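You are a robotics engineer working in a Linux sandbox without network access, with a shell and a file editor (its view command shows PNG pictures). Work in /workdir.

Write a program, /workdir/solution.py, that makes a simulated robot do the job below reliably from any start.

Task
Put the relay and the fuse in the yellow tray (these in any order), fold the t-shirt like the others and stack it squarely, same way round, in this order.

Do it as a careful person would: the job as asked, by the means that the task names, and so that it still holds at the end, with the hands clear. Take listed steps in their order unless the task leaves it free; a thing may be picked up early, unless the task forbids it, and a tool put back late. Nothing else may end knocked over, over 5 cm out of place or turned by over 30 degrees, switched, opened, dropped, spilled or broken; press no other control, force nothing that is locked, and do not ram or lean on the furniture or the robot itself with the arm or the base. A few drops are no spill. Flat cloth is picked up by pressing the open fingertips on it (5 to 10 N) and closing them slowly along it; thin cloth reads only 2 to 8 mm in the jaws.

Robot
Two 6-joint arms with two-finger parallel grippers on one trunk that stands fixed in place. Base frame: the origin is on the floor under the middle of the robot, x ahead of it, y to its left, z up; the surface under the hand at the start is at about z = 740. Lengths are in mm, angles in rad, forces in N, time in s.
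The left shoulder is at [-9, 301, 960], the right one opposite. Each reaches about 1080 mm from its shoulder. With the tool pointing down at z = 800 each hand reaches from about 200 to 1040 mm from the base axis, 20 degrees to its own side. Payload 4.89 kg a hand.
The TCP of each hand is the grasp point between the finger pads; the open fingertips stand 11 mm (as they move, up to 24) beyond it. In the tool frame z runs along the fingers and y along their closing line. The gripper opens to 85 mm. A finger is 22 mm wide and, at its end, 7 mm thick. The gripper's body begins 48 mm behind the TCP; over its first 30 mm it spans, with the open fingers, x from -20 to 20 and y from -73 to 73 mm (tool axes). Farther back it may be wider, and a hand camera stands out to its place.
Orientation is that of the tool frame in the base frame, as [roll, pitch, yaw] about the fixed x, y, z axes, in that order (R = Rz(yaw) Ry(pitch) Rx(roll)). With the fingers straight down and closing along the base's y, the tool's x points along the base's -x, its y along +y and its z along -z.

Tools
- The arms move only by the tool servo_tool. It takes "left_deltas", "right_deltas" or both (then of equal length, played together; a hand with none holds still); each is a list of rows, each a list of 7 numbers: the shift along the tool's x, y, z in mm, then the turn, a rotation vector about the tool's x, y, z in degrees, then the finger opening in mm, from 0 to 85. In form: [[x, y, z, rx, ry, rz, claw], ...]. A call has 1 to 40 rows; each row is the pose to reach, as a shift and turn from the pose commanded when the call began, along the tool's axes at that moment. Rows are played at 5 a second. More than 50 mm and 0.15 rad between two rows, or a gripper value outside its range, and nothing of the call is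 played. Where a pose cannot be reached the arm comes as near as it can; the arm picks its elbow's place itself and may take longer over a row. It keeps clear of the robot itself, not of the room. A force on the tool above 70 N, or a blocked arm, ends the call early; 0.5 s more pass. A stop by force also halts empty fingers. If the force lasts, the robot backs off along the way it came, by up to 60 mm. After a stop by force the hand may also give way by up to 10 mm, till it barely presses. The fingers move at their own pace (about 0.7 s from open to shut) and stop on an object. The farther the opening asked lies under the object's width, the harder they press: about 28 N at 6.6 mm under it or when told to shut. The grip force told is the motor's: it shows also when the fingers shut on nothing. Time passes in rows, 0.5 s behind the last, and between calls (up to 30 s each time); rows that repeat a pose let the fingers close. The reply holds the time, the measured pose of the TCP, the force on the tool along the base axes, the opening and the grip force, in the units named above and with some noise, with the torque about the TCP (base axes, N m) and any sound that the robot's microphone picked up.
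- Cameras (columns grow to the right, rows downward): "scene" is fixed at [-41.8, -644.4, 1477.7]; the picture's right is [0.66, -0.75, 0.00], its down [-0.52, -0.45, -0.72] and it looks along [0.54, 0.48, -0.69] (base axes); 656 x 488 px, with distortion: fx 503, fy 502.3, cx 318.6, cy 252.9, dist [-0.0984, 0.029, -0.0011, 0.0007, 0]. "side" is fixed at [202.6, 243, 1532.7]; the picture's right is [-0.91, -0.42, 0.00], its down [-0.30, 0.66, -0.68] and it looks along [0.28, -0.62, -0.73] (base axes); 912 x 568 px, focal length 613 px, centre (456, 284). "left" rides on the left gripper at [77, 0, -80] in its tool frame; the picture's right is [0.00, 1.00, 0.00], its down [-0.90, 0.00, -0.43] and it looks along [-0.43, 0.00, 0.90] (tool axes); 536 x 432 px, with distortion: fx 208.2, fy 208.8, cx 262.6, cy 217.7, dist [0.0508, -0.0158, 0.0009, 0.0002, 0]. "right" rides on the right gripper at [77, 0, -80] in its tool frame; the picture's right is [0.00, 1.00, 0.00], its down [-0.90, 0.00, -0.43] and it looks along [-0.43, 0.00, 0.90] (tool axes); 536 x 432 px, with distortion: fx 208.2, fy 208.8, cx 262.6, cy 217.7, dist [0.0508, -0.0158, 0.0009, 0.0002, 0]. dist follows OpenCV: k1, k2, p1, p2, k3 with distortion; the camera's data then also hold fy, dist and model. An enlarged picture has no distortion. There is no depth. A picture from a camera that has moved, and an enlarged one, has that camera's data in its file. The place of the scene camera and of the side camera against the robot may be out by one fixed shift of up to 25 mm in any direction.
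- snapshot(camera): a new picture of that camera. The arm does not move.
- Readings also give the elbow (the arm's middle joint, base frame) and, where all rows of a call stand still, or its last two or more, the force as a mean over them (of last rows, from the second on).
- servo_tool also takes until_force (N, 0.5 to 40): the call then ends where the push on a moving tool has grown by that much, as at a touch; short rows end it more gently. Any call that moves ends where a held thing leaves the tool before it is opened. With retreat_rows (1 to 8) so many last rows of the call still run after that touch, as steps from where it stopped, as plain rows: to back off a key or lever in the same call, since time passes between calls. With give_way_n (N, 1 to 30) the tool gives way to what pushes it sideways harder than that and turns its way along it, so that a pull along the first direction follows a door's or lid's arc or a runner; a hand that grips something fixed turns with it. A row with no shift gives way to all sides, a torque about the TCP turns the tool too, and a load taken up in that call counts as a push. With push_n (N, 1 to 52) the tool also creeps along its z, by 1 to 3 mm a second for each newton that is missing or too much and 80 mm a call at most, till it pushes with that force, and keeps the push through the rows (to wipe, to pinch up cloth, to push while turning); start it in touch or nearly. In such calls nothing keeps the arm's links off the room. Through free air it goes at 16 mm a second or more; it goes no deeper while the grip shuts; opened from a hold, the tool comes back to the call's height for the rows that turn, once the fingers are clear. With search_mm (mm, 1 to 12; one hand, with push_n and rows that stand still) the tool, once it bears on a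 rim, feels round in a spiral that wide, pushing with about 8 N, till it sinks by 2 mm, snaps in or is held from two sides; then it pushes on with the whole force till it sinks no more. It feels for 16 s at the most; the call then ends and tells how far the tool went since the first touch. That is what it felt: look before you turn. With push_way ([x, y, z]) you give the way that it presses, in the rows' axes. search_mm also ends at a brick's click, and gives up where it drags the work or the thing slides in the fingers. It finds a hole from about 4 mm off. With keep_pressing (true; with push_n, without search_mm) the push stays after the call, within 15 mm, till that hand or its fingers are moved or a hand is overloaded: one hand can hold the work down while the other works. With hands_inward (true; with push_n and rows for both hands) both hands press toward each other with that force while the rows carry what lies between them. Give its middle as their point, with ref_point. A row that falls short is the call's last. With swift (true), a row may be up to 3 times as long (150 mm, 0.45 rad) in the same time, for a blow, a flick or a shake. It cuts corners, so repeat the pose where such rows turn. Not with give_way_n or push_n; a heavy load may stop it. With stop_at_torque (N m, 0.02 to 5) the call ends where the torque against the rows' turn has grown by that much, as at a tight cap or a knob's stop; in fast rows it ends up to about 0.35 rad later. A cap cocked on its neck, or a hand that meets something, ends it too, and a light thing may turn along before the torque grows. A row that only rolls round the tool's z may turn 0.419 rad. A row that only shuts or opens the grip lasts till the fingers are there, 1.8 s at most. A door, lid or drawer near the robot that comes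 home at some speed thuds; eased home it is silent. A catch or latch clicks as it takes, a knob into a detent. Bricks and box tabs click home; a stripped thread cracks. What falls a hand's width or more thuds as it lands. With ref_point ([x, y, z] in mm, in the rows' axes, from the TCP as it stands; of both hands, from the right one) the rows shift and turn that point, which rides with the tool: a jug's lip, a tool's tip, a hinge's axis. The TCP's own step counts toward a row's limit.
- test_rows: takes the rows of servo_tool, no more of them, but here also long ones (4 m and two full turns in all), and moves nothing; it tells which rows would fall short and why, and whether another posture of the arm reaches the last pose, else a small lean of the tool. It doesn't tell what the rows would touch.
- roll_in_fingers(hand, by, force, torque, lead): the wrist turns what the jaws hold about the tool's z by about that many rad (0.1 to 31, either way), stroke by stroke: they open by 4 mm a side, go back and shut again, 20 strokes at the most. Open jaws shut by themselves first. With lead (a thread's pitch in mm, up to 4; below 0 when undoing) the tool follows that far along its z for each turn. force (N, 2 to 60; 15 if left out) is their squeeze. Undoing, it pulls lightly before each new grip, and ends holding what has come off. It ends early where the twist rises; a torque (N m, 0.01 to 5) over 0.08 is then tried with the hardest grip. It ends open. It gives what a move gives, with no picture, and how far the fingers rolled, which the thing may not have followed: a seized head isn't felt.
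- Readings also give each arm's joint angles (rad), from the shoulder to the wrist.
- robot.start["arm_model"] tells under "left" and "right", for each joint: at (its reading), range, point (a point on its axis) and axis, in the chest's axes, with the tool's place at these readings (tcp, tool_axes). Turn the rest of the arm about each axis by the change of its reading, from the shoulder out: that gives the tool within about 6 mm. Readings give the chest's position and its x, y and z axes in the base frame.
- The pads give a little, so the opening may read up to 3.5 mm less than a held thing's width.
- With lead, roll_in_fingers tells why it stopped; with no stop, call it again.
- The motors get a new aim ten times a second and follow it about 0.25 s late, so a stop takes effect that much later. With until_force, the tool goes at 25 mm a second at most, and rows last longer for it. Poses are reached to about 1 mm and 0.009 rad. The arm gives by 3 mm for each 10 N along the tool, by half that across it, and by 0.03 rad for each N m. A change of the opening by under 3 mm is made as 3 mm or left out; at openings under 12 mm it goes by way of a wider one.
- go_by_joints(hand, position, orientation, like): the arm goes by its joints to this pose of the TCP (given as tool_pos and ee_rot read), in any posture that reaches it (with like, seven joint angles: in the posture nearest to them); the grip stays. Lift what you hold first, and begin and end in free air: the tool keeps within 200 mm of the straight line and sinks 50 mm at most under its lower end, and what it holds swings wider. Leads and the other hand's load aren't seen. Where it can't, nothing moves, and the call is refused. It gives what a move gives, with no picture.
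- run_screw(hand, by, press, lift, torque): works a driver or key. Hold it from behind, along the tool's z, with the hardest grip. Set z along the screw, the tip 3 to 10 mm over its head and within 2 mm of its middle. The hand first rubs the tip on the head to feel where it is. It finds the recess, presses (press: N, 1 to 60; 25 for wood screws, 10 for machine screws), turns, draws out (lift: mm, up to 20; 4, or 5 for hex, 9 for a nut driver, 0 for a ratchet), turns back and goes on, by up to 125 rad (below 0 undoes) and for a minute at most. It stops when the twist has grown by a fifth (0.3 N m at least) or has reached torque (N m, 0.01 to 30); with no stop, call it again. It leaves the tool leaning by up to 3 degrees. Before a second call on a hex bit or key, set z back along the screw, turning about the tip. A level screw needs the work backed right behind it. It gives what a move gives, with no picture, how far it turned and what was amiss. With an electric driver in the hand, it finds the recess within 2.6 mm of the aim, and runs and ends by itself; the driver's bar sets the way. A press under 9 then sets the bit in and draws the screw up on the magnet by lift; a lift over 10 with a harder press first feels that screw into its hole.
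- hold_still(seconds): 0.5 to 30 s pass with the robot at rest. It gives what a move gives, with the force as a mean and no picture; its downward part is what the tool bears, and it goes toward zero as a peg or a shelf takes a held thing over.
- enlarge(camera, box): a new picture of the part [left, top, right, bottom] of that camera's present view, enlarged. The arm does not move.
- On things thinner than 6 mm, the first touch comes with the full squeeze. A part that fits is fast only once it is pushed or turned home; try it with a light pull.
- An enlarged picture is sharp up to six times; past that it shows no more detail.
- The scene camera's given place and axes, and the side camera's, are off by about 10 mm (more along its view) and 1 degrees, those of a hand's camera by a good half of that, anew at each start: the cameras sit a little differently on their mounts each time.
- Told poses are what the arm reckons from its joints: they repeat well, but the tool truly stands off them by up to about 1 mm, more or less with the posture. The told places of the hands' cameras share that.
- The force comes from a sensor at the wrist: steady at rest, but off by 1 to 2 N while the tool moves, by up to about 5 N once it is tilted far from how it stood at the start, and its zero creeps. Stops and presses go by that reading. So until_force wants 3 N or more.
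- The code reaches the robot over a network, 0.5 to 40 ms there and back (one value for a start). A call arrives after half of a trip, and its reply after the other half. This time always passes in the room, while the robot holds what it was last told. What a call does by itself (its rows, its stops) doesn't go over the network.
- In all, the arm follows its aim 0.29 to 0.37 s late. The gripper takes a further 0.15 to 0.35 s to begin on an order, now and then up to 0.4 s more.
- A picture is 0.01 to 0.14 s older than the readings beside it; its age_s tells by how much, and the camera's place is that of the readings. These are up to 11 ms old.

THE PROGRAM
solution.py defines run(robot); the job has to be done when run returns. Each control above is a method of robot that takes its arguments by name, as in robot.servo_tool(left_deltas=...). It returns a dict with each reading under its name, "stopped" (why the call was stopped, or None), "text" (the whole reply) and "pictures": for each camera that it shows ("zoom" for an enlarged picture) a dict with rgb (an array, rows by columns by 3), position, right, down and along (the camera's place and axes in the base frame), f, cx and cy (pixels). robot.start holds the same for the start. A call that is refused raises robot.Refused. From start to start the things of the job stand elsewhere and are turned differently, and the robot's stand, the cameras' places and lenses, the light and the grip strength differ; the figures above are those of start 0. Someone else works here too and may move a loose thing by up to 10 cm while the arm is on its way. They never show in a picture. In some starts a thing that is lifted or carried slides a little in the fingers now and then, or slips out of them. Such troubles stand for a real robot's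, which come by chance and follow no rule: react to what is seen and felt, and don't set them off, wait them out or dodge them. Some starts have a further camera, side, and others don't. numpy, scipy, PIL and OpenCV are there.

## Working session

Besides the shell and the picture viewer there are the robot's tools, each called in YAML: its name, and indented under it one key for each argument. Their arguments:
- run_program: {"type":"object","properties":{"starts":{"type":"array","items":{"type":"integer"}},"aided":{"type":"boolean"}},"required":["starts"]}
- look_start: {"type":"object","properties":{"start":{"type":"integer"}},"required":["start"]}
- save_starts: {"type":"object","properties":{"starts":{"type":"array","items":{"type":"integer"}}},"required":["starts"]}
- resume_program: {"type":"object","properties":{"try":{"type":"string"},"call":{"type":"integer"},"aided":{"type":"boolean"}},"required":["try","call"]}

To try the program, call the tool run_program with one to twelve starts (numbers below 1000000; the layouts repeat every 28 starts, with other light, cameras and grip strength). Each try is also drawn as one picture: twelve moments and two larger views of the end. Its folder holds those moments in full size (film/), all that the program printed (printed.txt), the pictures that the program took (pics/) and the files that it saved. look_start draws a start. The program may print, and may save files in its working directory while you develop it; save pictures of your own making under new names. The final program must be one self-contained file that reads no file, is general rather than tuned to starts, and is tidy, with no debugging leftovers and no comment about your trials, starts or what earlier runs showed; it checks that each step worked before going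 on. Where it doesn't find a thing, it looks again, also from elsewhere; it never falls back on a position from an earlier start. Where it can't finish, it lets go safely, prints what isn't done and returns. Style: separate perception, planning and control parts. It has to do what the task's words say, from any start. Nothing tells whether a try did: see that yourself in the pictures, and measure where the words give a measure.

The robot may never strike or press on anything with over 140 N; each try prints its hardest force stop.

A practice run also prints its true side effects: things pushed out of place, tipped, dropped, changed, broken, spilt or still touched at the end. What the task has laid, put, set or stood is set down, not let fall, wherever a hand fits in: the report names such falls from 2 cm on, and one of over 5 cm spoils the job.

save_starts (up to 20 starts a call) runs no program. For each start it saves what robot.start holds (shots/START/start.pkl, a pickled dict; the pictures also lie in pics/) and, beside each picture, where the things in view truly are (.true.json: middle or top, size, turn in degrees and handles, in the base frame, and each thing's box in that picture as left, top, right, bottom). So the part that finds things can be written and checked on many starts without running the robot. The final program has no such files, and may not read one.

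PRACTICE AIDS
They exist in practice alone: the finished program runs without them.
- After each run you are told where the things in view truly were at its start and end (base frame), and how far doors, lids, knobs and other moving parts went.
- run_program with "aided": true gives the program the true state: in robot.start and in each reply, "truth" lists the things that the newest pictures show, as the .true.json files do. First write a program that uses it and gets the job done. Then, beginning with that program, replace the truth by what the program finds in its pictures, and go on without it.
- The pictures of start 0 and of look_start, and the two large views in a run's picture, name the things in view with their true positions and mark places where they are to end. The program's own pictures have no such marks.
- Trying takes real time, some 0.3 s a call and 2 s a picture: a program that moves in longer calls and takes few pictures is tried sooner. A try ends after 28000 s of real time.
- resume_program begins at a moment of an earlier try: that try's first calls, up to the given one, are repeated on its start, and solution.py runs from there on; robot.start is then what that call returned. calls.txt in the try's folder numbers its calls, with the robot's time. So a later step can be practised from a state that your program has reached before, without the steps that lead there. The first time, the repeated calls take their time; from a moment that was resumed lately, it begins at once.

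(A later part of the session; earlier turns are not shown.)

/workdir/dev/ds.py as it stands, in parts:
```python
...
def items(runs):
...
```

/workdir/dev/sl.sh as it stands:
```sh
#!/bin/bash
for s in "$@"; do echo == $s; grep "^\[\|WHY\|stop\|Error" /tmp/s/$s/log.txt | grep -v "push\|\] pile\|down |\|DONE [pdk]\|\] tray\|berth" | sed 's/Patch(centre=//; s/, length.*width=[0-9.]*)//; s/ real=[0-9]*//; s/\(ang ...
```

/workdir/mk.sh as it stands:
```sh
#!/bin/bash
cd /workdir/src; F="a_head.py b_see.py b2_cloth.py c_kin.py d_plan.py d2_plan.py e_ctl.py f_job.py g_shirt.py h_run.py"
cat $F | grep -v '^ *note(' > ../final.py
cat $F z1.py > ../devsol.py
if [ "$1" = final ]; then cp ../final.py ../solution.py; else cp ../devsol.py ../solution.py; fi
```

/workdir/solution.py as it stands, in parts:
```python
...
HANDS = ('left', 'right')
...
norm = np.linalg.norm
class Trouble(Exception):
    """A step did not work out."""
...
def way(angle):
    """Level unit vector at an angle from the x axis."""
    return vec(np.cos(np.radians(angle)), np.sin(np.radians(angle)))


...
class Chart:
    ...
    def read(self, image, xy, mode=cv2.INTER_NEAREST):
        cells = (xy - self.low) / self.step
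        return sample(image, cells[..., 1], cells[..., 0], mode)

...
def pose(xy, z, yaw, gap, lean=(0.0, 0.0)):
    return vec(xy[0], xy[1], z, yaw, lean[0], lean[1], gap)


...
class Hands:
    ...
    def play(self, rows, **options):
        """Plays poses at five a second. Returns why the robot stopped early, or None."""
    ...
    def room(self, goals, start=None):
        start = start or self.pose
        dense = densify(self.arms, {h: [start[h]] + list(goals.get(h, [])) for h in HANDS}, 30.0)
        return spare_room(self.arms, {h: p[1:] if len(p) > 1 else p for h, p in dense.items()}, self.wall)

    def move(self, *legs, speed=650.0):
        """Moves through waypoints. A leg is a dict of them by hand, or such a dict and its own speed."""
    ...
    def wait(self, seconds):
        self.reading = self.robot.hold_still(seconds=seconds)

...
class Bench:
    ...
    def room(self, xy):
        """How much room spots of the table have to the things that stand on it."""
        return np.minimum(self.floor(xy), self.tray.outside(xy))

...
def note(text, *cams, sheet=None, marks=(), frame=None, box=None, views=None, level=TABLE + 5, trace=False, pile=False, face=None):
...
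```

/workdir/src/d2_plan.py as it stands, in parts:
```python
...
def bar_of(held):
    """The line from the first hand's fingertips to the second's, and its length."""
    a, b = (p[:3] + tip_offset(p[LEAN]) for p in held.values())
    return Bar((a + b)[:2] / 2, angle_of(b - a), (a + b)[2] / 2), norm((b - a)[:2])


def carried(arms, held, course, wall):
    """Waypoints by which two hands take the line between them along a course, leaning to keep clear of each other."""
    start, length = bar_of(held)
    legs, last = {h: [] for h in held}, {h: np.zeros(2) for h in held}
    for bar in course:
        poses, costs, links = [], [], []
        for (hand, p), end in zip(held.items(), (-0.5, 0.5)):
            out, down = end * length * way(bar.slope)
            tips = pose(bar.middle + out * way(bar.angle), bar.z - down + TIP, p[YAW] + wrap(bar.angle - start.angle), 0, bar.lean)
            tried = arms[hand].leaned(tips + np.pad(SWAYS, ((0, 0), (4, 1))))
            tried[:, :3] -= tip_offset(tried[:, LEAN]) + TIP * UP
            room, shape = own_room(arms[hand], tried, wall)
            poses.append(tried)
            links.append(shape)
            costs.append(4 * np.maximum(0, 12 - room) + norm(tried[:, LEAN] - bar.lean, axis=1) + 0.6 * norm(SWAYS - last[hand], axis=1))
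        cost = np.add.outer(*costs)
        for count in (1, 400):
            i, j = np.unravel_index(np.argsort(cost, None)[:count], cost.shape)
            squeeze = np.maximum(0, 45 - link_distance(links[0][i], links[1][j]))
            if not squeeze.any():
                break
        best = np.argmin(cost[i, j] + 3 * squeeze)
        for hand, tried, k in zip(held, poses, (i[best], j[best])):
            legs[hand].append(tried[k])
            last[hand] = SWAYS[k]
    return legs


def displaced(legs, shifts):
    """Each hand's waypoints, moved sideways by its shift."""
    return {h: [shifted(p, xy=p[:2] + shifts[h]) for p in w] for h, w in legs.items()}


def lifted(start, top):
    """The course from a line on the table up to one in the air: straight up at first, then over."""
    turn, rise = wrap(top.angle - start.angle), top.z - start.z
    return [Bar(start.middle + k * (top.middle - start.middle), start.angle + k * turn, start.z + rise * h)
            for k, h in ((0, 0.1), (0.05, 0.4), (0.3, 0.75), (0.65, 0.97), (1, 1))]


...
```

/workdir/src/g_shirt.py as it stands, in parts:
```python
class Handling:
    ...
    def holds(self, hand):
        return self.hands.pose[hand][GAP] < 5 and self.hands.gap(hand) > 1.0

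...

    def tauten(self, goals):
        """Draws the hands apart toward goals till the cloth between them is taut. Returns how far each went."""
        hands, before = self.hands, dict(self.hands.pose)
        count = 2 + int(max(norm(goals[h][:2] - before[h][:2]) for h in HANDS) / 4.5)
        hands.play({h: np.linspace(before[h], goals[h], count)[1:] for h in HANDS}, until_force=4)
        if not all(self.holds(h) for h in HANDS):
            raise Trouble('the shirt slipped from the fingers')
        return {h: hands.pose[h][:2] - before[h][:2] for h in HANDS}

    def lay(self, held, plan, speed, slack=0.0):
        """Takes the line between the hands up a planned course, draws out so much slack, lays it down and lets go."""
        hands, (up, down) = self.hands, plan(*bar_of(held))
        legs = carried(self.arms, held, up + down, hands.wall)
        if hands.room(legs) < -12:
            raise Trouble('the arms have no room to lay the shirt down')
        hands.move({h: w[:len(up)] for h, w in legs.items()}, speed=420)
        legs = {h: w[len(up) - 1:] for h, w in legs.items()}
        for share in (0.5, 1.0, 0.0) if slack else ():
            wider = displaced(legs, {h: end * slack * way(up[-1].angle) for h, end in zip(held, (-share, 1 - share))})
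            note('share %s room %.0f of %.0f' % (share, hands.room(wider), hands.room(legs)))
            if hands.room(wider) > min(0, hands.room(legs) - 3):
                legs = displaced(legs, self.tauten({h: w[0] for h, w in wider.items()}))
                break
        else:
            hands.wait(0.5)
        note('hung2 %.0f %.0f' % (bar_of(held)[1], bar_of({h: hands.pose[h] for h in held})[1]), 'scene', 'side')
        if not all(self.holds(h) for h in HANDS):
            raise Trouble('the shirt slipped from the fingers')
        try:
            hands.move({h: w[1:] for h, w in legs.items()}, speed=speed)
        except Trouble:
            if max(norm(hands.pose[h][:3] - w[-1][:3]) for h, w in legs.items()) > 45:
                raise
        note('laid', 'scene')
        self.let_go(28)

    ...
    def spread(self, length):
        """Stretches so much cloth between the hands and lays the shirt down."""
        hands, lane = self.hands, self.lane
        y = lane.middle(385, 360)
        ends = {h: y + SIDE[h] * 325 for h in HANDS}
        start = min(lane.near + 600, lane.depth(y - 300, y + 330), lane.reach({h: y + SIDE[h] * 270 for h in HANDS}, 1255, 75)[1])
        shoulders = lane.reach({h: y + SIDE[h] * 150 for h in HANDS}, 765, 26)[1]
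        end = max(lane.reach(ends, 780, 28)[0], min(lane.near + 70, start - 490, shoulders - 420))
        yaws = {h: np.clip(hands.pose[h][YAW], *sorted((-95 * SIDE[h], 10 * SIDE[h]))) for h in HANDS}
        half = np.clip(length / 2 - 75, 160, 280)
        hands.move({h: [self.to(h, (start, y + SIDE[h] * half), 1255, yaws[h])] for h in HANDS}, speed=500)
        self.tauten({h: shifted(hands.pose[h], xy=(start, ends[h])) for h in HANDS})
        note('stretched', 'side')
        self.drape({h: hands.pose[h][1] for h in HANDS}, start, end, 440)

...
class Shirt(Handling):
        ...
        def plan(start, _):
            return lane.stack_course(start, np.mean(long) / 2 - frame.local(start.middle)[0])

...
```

```bash
cd /workdir; python3 - <<'E'
def rep(a,b,n=1):
    global s
    assert s.count(a)==n,(a,s.count(a)); s=s.replace(a,b)
def between(a,b,new):
    global s
    i=s.index(a); j=s.index(b,i) if b else len(s); s=s[:i]+new+s[j:]
p='src/g_shirt.py'; s=open(p).read()
between("    def tauten(","        note('hung2",'''    def tauten(self, goals):
        """Draws the hands apart toward goals till the cloth between them is taut."""
        hands = self.hands
        count = 2 + int(max(norm((goals[h] - hands.pose[h])[:6] * (1, 1, 1, 2, 2, 2)) for h in HANDS) / 4.5)
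        hands.play({h: np.linspace(hands.pose[h], goals[h], count)[1:] for h in HANDS}, until_force=4)

    def lay(self, held, plan, speed, slack=0.0):
        """Takes the line between the hands up a planned course, draws out so much slack, lays it down and lets go."""
        hands, (start, length) = self.hands, bar_of(held)
        up, down = plan(start, length)
        legs = carried(self.arms, held, up + down, hands.wall)
        if hands.room(legs) < -12:
            raise Trouble('the arms have no room to lay the shirt down')
        hands.move({h: w[:len(up)] for h, w in legs.items()}, speed=420)

        def widened(by, bias):
            course = [bar._replace(middle=bar.middle + bias * by * way(bar.angle)) for bar in up + down]
            return {h: w[len(up) - 1:] for h, w in carried(self.arms, held, course, hands.wall, by).items()}

        bias = next((b for b in (0.0, -0.5, 0.5) if slack and hands.room(widened(slack, b)) > -5), None)
        if bias is None:
            hands.wait(0.5)
            legs = {h: w[len(up) - 1:] for h, w in legs.items()}
        else:
            self.tauten({h: w[0] for h, w in widened(slack, bias).items()})
            legs = widened(bar_of({h: hands.pose[h] for h in held})[1] - length, bias)
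''')
rep("note('hung2 %.0f %.0f' % (bar_of(held)[1],","note('hung2 %s %.0f %.0f' % (bias, length,")
rep('''        note('stretched', 'side')
''','''        if not all(self.holds(h) for h in HANDS):
            raise Trouble('the shirt slipped from the fingers')
        note('stretched', 'side')
''')
open(p,'w').write(s)
p='src/d2_plan.py'; s=open(p).read()
between("def displaced(","def lifted(","")
rep('''def carried(arms, held, course, wall):
    """Waypoints by which two hands take the line between them along a course, leaning to keep clear of each other."""''','''def carried(arms, held, course, wall, stretch=0.0):
    """Waypoints by which two hands take the line between them along a course, leaning to keep clear of each other."""''')
rep("out, down = end * length * way(bar.slope)","out, down = end * (length + stretch) * way(bar.slope)")
open(p,'w').write(s)
E
./mk.sh; timeout 575 python3 sim/run.py solution.py 13,8,9,1,3,20,7,26,5,12 Lg=24 film=3 init=flat | cut -c1-260; dev/sl.sh 13 8 9 1 3 20 7 26 5 12| grep "==\|share\|hung2\|tuck\|TROU\|WHY\|stack" | cut -c1-160
```

```text
13: {ok: True, home: [-2.0, -0.0, 1.0], edges: [-6.0, -6.0, 4.0, 20.0], top: 48, fill: 0.94, front: True, neck: [157.0, -6.0], tray: [True, True], tray_off: [-0.0, 3.0, 360.0], t: 193, awake: 181, clear: 32} real 116 [] 
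8: {ok: False, home: [-4.0, -0.0, -0.0], edges: [-10.0, -7.0, 47.0, -3.0], top: 41, fill: 0.9, front: True, neck: [155.0, 4.0], tray: [True, True], tray_off: [0.0, 0.0, 0.0], t: 178, awake: 143, clear: 30} real 95 [] 
9: {ok: False, home: [5.0, -1.0, 1.0], edges: [-8.0, -7.0, 8.0, 20.0], top: 56, fill: 0.94, front: True, neck: [155.0, -2.0], tray: [True, True], tray_off: [2.0, 2.0, 0.0], t: 180, awake: 129, clear: 36} real 82 [] 
1: {ok: True, home: [-5.0, 5.0, 1.0], edges: [-10.0, -8.0, 6.0, 15.0], top: 60, fill: 0.95, front: True, neck: [155.0, 0.0], tray: [True, True], tray_off: [-1.0, -0.0, 360.0], t: 158, awake: 98, clear: 46} real 66 [(42.2, cloth on reel), (49.7, cloth on reel),
3: {ok: False, home: [-3.0, 3.0, 0.0], edges: [-146.0, 129.0, -11.0, 205.0], top: 40, fill: 0.82, front: True, neck: [-9.0, -183.0], tray: [True, True], tray_off: [-0.0, -0.0, 360.0], t: 177, awake: 169, clear: 51} real 96 [(142.6, pile hits cloth), (154.8, pi
20: {ok: False, home: [0.0, 0.0, 0.0], edges: [135.0, 85.0, 767.0, -406.0], top: 15, fill: 0.14, front: True, neck: [-60.0, 292.0], tray: [True, True], tray_off: [-0.0, -0.0, 0.0], t: 57, awake: 37, clear: 203} real 21 [(48.7, cloth on tray), (51.7, cloth on t
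7: {ok: False, home: [-8.0, 4.0, -0.0], edges: [-7.0, -11.0, 45.0, 22.0], top: 63, fill: 0.88, front: True, neck: [159.0, 10.0], tray: [True, True], tray_off: [-0.0, 1.0, 0.0], t: 165, awake: 124, clear: 35} real 74 [] 
26: {ok: False, home: [-4.0, 9.0, 1.0], edges: [-13.0, -5.0, 23.0, 14.0], top: 93, fill: 0.91, front: True, neck: [156.0, -11.0], tray: [True, True], tray_off: [-0.0, -1.0, -360.0], t: 184, awake: 108, clear: 50} real 68 [(41.2, cloth on reel), (47.2, cloth on
5: {ok: True, home: [5.0, 3.0, -0.0], edges: [-14.0, 7.0, 4.0, 14.0], top: 59, fill: 0.92, front: True, neck: [150.0, -13.0], tray: [True, True], tray_off: [-0.0, -0.0, 360.0], t: 176, awake: 127, clear: 42} real 78 [] 
12: {ok: True, home: [-5.0, 10.0, 1.0], edges: [-14.0, -1.0, 18.0, 5.0], top: 39, fill: 0.94, front: True, neck: [146.0, 4.0], tray: [True, True], tray_off: [0.0, -0.0, 360.0], t: 179, awake: 155, clear: 32} real 96 [] 
== 13
[#40 t=51.6] hung2 0.0 558 590 | L 338 390 1341 89 -0 0 g8.0 R 302 -198 1341 89 -0 0 g8.0
[#46 t=58.8] tuck 17 {'short': 0} {'right': ([522.6, 102.7, 762.5, -3.6, 0. , -0. , 44. ]), 'left': ([ 855.4, 81.7, 762.5, -155.4, -0. , -0. , 44. ])} |
[#52 t=70.4] hung2 0.0 344 366 | L 868 35 1109 -152 20 -5 g8.0 R 510 33 1110 -0 0 0 g8.0
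[#56 t=80.3] tucked 0.67 ([685.5, 53.1]), angle=(88.75771369174922) [348. 355.5 357. ] crease 0.000 |
[#68 t=108.8] tucked 0.66 ([687.7, 53.3]), angle=(89.21243751794671) [351. 354. 355.5] crease 0.000 |
[#68 t=108.8] stack 51 {'right': ([549.2, 163.2, 762.5, 89.2, 0. , 0. , 44. ]), 'left': ([552.2, 383.2, 762.5, -90.8, -0. , -0. , 44. ])} |
[#74 t=119.8] hung2 None 220 220 | L 564 -141 1347 -72 21 -16 g16.0 R 641 -356 1349 108 0 0 g16.0
[#79 t=127.9] stacked [ 4.3 7.7 0.3 23.5] bulge 4 neck 1.000 crease 0.000 |
[#79 t=127.9] TROUBLE cloth sticks out of the stack |
[#80 t=130.5] NOT DONE folding and stacking the shirt: it does not come to lie neatly |
[#98 t=174.1] DONE folding and stacking the shirt |
== 8
[#36 t=49.6] hung2 0.0 563 595 | L 273 308 1341 89 0 -0 g4.0 R 237 -286 1341 89 -0 0 g8.0
[#42 t=56.8] tuck 27 {'short': 60} {'right': ([425.6, 17.6, 762.5, -3.4, 0. , -0. , 44. ]), 'left': ([800.5, -4.4, 762.5, -3.4, 0. , -0. , 44. ])} |
[#47 t=66.8] hung2 0.0 376 402 | L 804 -109 1108 -0 22 -11 g8.0 R 411 -114 1110 -0 -0 -0 g8.0
[#51 t=76.5] tucked 0.72 ([636.9, -94.7]), angle=(90.87336152884876) [351. 351. 351.] crease 0.000 |
[#63 t=106.1] tucked 0.72 ([636.3, -94.7]), angle=(90.73229941666368) [352.5 351. 352.5] crease 0.000 |
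[#63 t=106.1] stack 45 {'right': ([494.9, 11.5, 762.5, 90.7, -0. , 0. , 44. ]), 'left': ([492.1, 233. , 762.5, 90.7, -0. , 0. , 44. ])} |
[#69 t=116.8] hung2 None 221 221 | L 497 -233 1345 110 22 -23 g16.0 R 582 -449 1349 110 0 0 g16.0
[#74 t=125.2] stacked [-0.6 51.3 -0.5 1.9] bulge 5 neck 1.000 crease 0.000 |
[#74 t=125.2] TROUBLE cloth sticks out of the stack |
[#75 t=127.8] NOT DONE folding and stacking the shirt: it does not come to lie neatly |
[#97 t=174.7] DONE folding and stacking the shirt |
== 9
[#34 t=38.9] hung2 0.0 550 580 | L 363 244 1341 -61 -0 -0 g8.0 R 327 -334 1341 90 -0 0 g8.0
[#40 t=46.1] tuck 21 {'short': 0} {'right': ([570.6, -37.4, 762.5, -2.5, 0. , -0. , 44. ]), 'left': ([922.3, -52.6, 765.3, -2.5, 26. , -1.1, 44. ])} |
[#46 t=57.3] hung2 0.0 363 388 | L 927 -97 1100 0 50 -21 g8.0 R 557 -105 1110 -0 0 0 g8.0
[#50 t=69.0] tucked 0.67 ([710.2, -88.8]), angle=(90.1345639876022) [348. 349.5 349.5] crease 0.000 |
[#66 t=110.2] tucked 0.62 ([709.6, -88.3]), angle=(90.18027412871481) [351. 349.5 346.5] crease 0.000 |
[#66 t=110.2] stack 53 {'right': ([569.3, 19.3, 762.5, 90.2, -0. , 0. , 44. ]), 'left': ([568.6, 239.3, 762.5, -89.8, 0. , -0. , 44. ])} |
[#72 t=120.7] hung2 None 220 220 | L 564 -144 1347 -86 20 -16 g16.0 R 588 -369 1349 94 0 0 g16.0
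[#77 t=128.7] stacked [-1.6 10.8 2.7 20.9] bulge 5 neck 1.000 crease 0.000 |
[#77 t=128.7] DONE folding and stacking the shirt |
[#91 t=160.8] DONE folding and stacking the shirt |
== 1
[#34 t=38.5] hung2 0.0 558 589 | L 218 -8 1341 -91 -0 0 g8.0 R 182 -596 1341 -91 0 -0 g8.0
[#40 t=45.7] tuck 52 {'short': 0} {'right': ([ 381.7, -298. , 763.6, -1.7, -6. , 0.2, 44. ]), 'left': ([ 740.8, -305.3, 765.3, -20.3, 28.1, -10.4, 44. ])} |
[#46 t=57.3] hung2 0.0 366 394 | L 742 -348 1096 -19 50 -44 g8.0 R 365 -363 1110 -0 0 0 g8.0
[#50 t=65.1] tucked 0.75 ([ 585.3, -344.7]), angle=(90.0638234938307) [346.5 346.5 343.5] crease 0.000 |
[#62 t=97.0] tucked 0.69 ([ 586.7, -344.2]), angle=(90.30743431155553) [346.5 346.5 342. ] crease 0.000 |
[#62 t=97.0] stack 19 {'right': ([ 446.1, -236.9, 762.5, 90.3, -0. , 0. , 44. ]), 'left': ([445. , -21.4, 762.5, -89.7, 0. , -0. , 44. ])} |
[#68 t=108.4] hung2 None 216 215 | L 433 -448 1334 -67 35 -58 g16.0 R 529 -666 1349 113 0 0 g16.0
[#73 t=116.8] stacked [-2. 6.9 1.1 17.9] bulge 3 neck 1.000 crease 0.000 |
[#73 t=116.8] DONE folding and stacking the shirt |
[#83 t=140.2] DONE folding and stacking the shirt |
== 3
[#34 t=37.3] hung2 0.0 521 559 | L 412 220 1341 11 -0 0 g8.0 R 378 -338 1341 -33 -0 -0 g8.0
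[#40 t=44.4] tuck 13 {'short': 0} {'right': ([626.7, -52.2, 762.5, -3.2, 0. , -0. , 44. ]), 'left': ([957.7, -61.7, 764.9, -48. , 25.4, -28.2, 44. ])} |
[#46 t=55.5] hung2 0.0 326 351 | L 944 -110 1096 -46 59 -29 g8.0 R 613 -119 1110 -1 0 0 g8.0
[#50 t=62.5] tucked 0.67 ([750. , -95.7]), angle=(90.45430647327592) [348. 358.5 360. ] crease 0.000 |
[#66 t=104.6] tucked 0.61 ([749.8, -94.5]), angle=(90.28439619576838) [346.5 357. 360. ] crease 0.000 |
[#66 t=104.6] stack 56 {'right': ([609.3, 12.8, 762.5, 90.3, -0. , 0. , 44. ]), 'left': ([608.2, 228.3, 762.5, -89.7, 0. , -0. , 44. ])} |
[#72 t=115.1] hung2 None 215 215 | L 588 -158 1346 -85 24 -18 g16.0 R 616 -380 1349 95 0 0 g24.0
[#77 t=123.3] stacked [ 1.9 6. 1.4 29.7] bulge 6 neck 1.000 crease 0.000 |
[#77 t=123.3] TROUBLE cloth sticks out of the stack |
[#78 t=125.9] NOT DONE folding and stacking the shirt: it does not come to lie neatly |
[#92 t=159.6] DONE folding and stacking the shirt |
== 20
[#32 t=32.2] TROUBLE stop | R 723 -264 767 -53 0 -0 g8.0
[#34 t=36.4] NOT DONE folding and stacking the shirt: it does not come to lie neatly | R 723 -264 767 -53 0 -0 g50.0
[#36 t=38.8] DONE folding and stacking the shirt |
== 7
[#34 t=37.7] hung2 0.0 559 589 | L 268 241 1341 -91 -0 0 g8.0 R 232 -346 1341 89 -0 0 g8.0
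[#40 t=44.9] tuck 25 {'short': 0} {'right': ([424.4, -47.7, 762.5, -1.8, 0. , -0. , 44. ]), 'left': ([822. , -60.5, 762.9, -1.8, 2. , -0.1, 44. ])} |
[#46 t=55.4] hung2 0.0 399 434 | L 830 -109 1107 -0 26 -13 g12.0 R 406 -114 1110 0 -0 0 g8.0
[#50 t=67.0] tucked 0.73 ([631.6, -97.6]), angle=(89.67137016130988) [351. 351. 355.5] crease 0.000 |
[#62 t=97.4] tucked 0.72 ([631.3, -97.5]), angle=(89.56471767342477) [349.5 351. 355.5] crease 0.000 |
[#62 t=97.4] stack 41 {'right': ([492.2, 11.6, 762.5, 89.6, 0. , 0. , 44. ]), 'left': ([493.8, 230.1, 762.5, 89.6, 0. , 0. , 44. ])} |
[#68 t=108.2] hung2 None 219 219 | L 543 -261 1343 111 28 -29 g16.0 R 631 -476 1349 111 0 0 g16.0
[#73 t=120.1] stacked [-1. 39.1 1.1 18.1] bulge 6 neck 1.000 crease 0.000 |
[#73 t=120.1] TROUBLE cloth sticks out of the stack |
[#74 t=122.7] NOT DONE folding and stacking the shirt: it does not come to lie neatly |
[#84 t=146.7] DONE folding and stacking the shirt |
== 26
[#34 t=37.6] hung2 0.0 559 588 | L 170 320 1341 89 -4 0 g8.0 R 132 -267 1341 89 -0 0 g8.0
[#40 t=44.8] tuck 17 {'short': 0} {'right': ([321.7, 30.8, 762.5, -1.3, 0. , -0. , 44. ]), 'left': ([726.1, 21.4, 762.5, -1.3, 0. , -0. , 44. ])} |
[#46 t=55.7] hung2 0.0 405 453 | L 748 -33 1110 0 5 -2 g8.0 R 297 -34 1110 0 -0 0 g8.0
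[#50 t=62.8] tucked 0.79 ([528.9, -15.1]), angle=(89.974747013507) [361.5 361.5 355.5] crease 0.000 |
[#66 t=104.3] tucked 0.80 ([528.7, -15. ]), angle=(89.9764471327818) [361.5 358.5 358.5] crease 0.000 |
[#66 t=104.3] stack 61 {'right': ([388.8, 100.1, 762.5, 90. , 0. , 0. , 44. ]), 'left': ([389.9, 320.1, 764.1, -73.9, -2.8, 9.6, 44. ])} |
[#72 t=115.0] hung2 None 230 230 | L 488 -193 1347 -69 17 -17 g16.0 R 515 -429 1349 95 0 0 g16.0
[#77 t=123.2] stacked [-1.3 23.2 6.5 16.7] bulge 13 neck 1.000 crease 0.000 |
[#77 t=123.2] TROUBLE cloth sticks out of the stack |
[#78 t=125.8] NOT DONE folding and stacking the shirt: it does not come to lie neatly |
[#96 t=166.4] DONE folding and stacking the shirt |
== 5
[#34 t=39.5] hung2 -0.5 558 586 | L 217 335 1341 89 -0 0 g8.0 R 181 -250 1341 89 -0 0 g8.0
[#40 t=46.7] tuck 21 {'short': 0} {'right': ([366.8, 47.4, 762.5, -1.2, 0. , -0. , 44. ]), 'left': ([736.2, 39.8, 762.5, -1.2, 0. , -0. , 44. ])} |
[#46 t=56.9] hung2 0.0 369 393 | L 747 -16 1110 0 2 -1 g8.0 R 355 -16 1110 0 -0 0 g8.0
[#50 t=68.3] tucked 0.81 ([589.5, 2. ]), angle=(91.40556647552447) [360. 363. 360.] crease 0.000 |
[#66 t=107.7] tucked 0.80 ([590. , 1.9]), angle=(91.25358449596285) [360. 363. 360.] crease 0.000 |
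[#66 t=107.7] stack 48 {'right': ([447.6, 110.8, 762.5, 91.3, -0. , 0. , 44. ]), 'left': ([442.7, 335.7, 762.5, 91.3, -0. , 0. , 44. ])} |
[#72 t=118.6] hung2 None 225 225 | L 546 -221 1345 111 25 -23 g16.0 R 635 -441 1349 111 0 0 g16.0
[#77 t=126.8] stacked [ 3.1 9.8 7.6 15.8] bulge 11 neck 1.000 crease 0.000 |
[#77 t=126.8] DONE folding and stacking the shirt |
[#91 t=157.6] DONE folding and stacking the shirt |
== 12
[#41 t=52.0] hung2 0.0 560 590 | L 338 304 1341 89 -0 0 g8.0 R 302 -285 1341 89 -0 0 g8.0
[#47 t=59.3] tuck 26 {'short': 0} {'right': ([520.8, 12.4, 762.5, -2.6, 0. , -0. , 44. ]), 'left': ([891.3, -4.5, 764.1, -2.6, 10. , -0.5, 44. ])} |
[#53 t=69.3] hung2 0.0 375 402 | L 895 -51 1106 -0 34 -13 g8.0 R 506 -56 1110 -0 0 0 g8.0
[#57 t=81.2] tucked 0.68 ([682.6, -37.7]), angle=(88.74606259667193) [349.5 352.5 354. ] crease 0.000 |
[#69 t=110.7] tucked 0.69 ([681.6, -37.8]), angle=(88.6164692709228) [349.5 355.5 354. ] crease 0.000 |
[#69 t=110.7] stack 44 {'right': ([544.2, 73.5, 762.5, 88.6, 0. , 0. , 44. ]), 'left': ([549.5, 291.9, 762.5, 88.6, 0. , 0. , 44. ])} |
[#75 t=121.6] hung2 None 218 218 | L 530 -234 1345 110 24 -24 g16.0 R 616 -448 1349 110 0 0 g16.0
[#80 t=129.8] stacked [ 1.8 20.4 -2.2 7. ] bulge 3 neck 1.000 crease 0.000 |
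[#80 t=129.8] DONE folding and stacking the shirt |
[#94 t=161.2] DONE folding and stacking the shirt |
```

```bash
cd /workdir; ls; ./mk.sh; wc -l final.py solution.py; ls runs | tail -20; nproc
```

```text
dev
devsol.py
final.py
mk.sh
pics
runs
shots
sim
solution.py
src
src_v1
src_v2
src_v3
src_v4
src_v5
src_v6
start0
view
  2001 final.py
  2131 solution.py
  4132 total
017_start23
017_start7
018_start14
018_start16
018_start18
018_start19
018_start22
018_start26
019_start12
019_start15
019_start2
019_start27
019_start5
019_start6
020_start0
020_start20
020_start21
020_start4
020_start7
020_start9
2
```

```bash
cd /workdir; rm -rf src_v7; cp -r src src_v7; python3 -c "import ast;ast.parse(open('solution.py').read());print('ok')"
```

```text
ok
```

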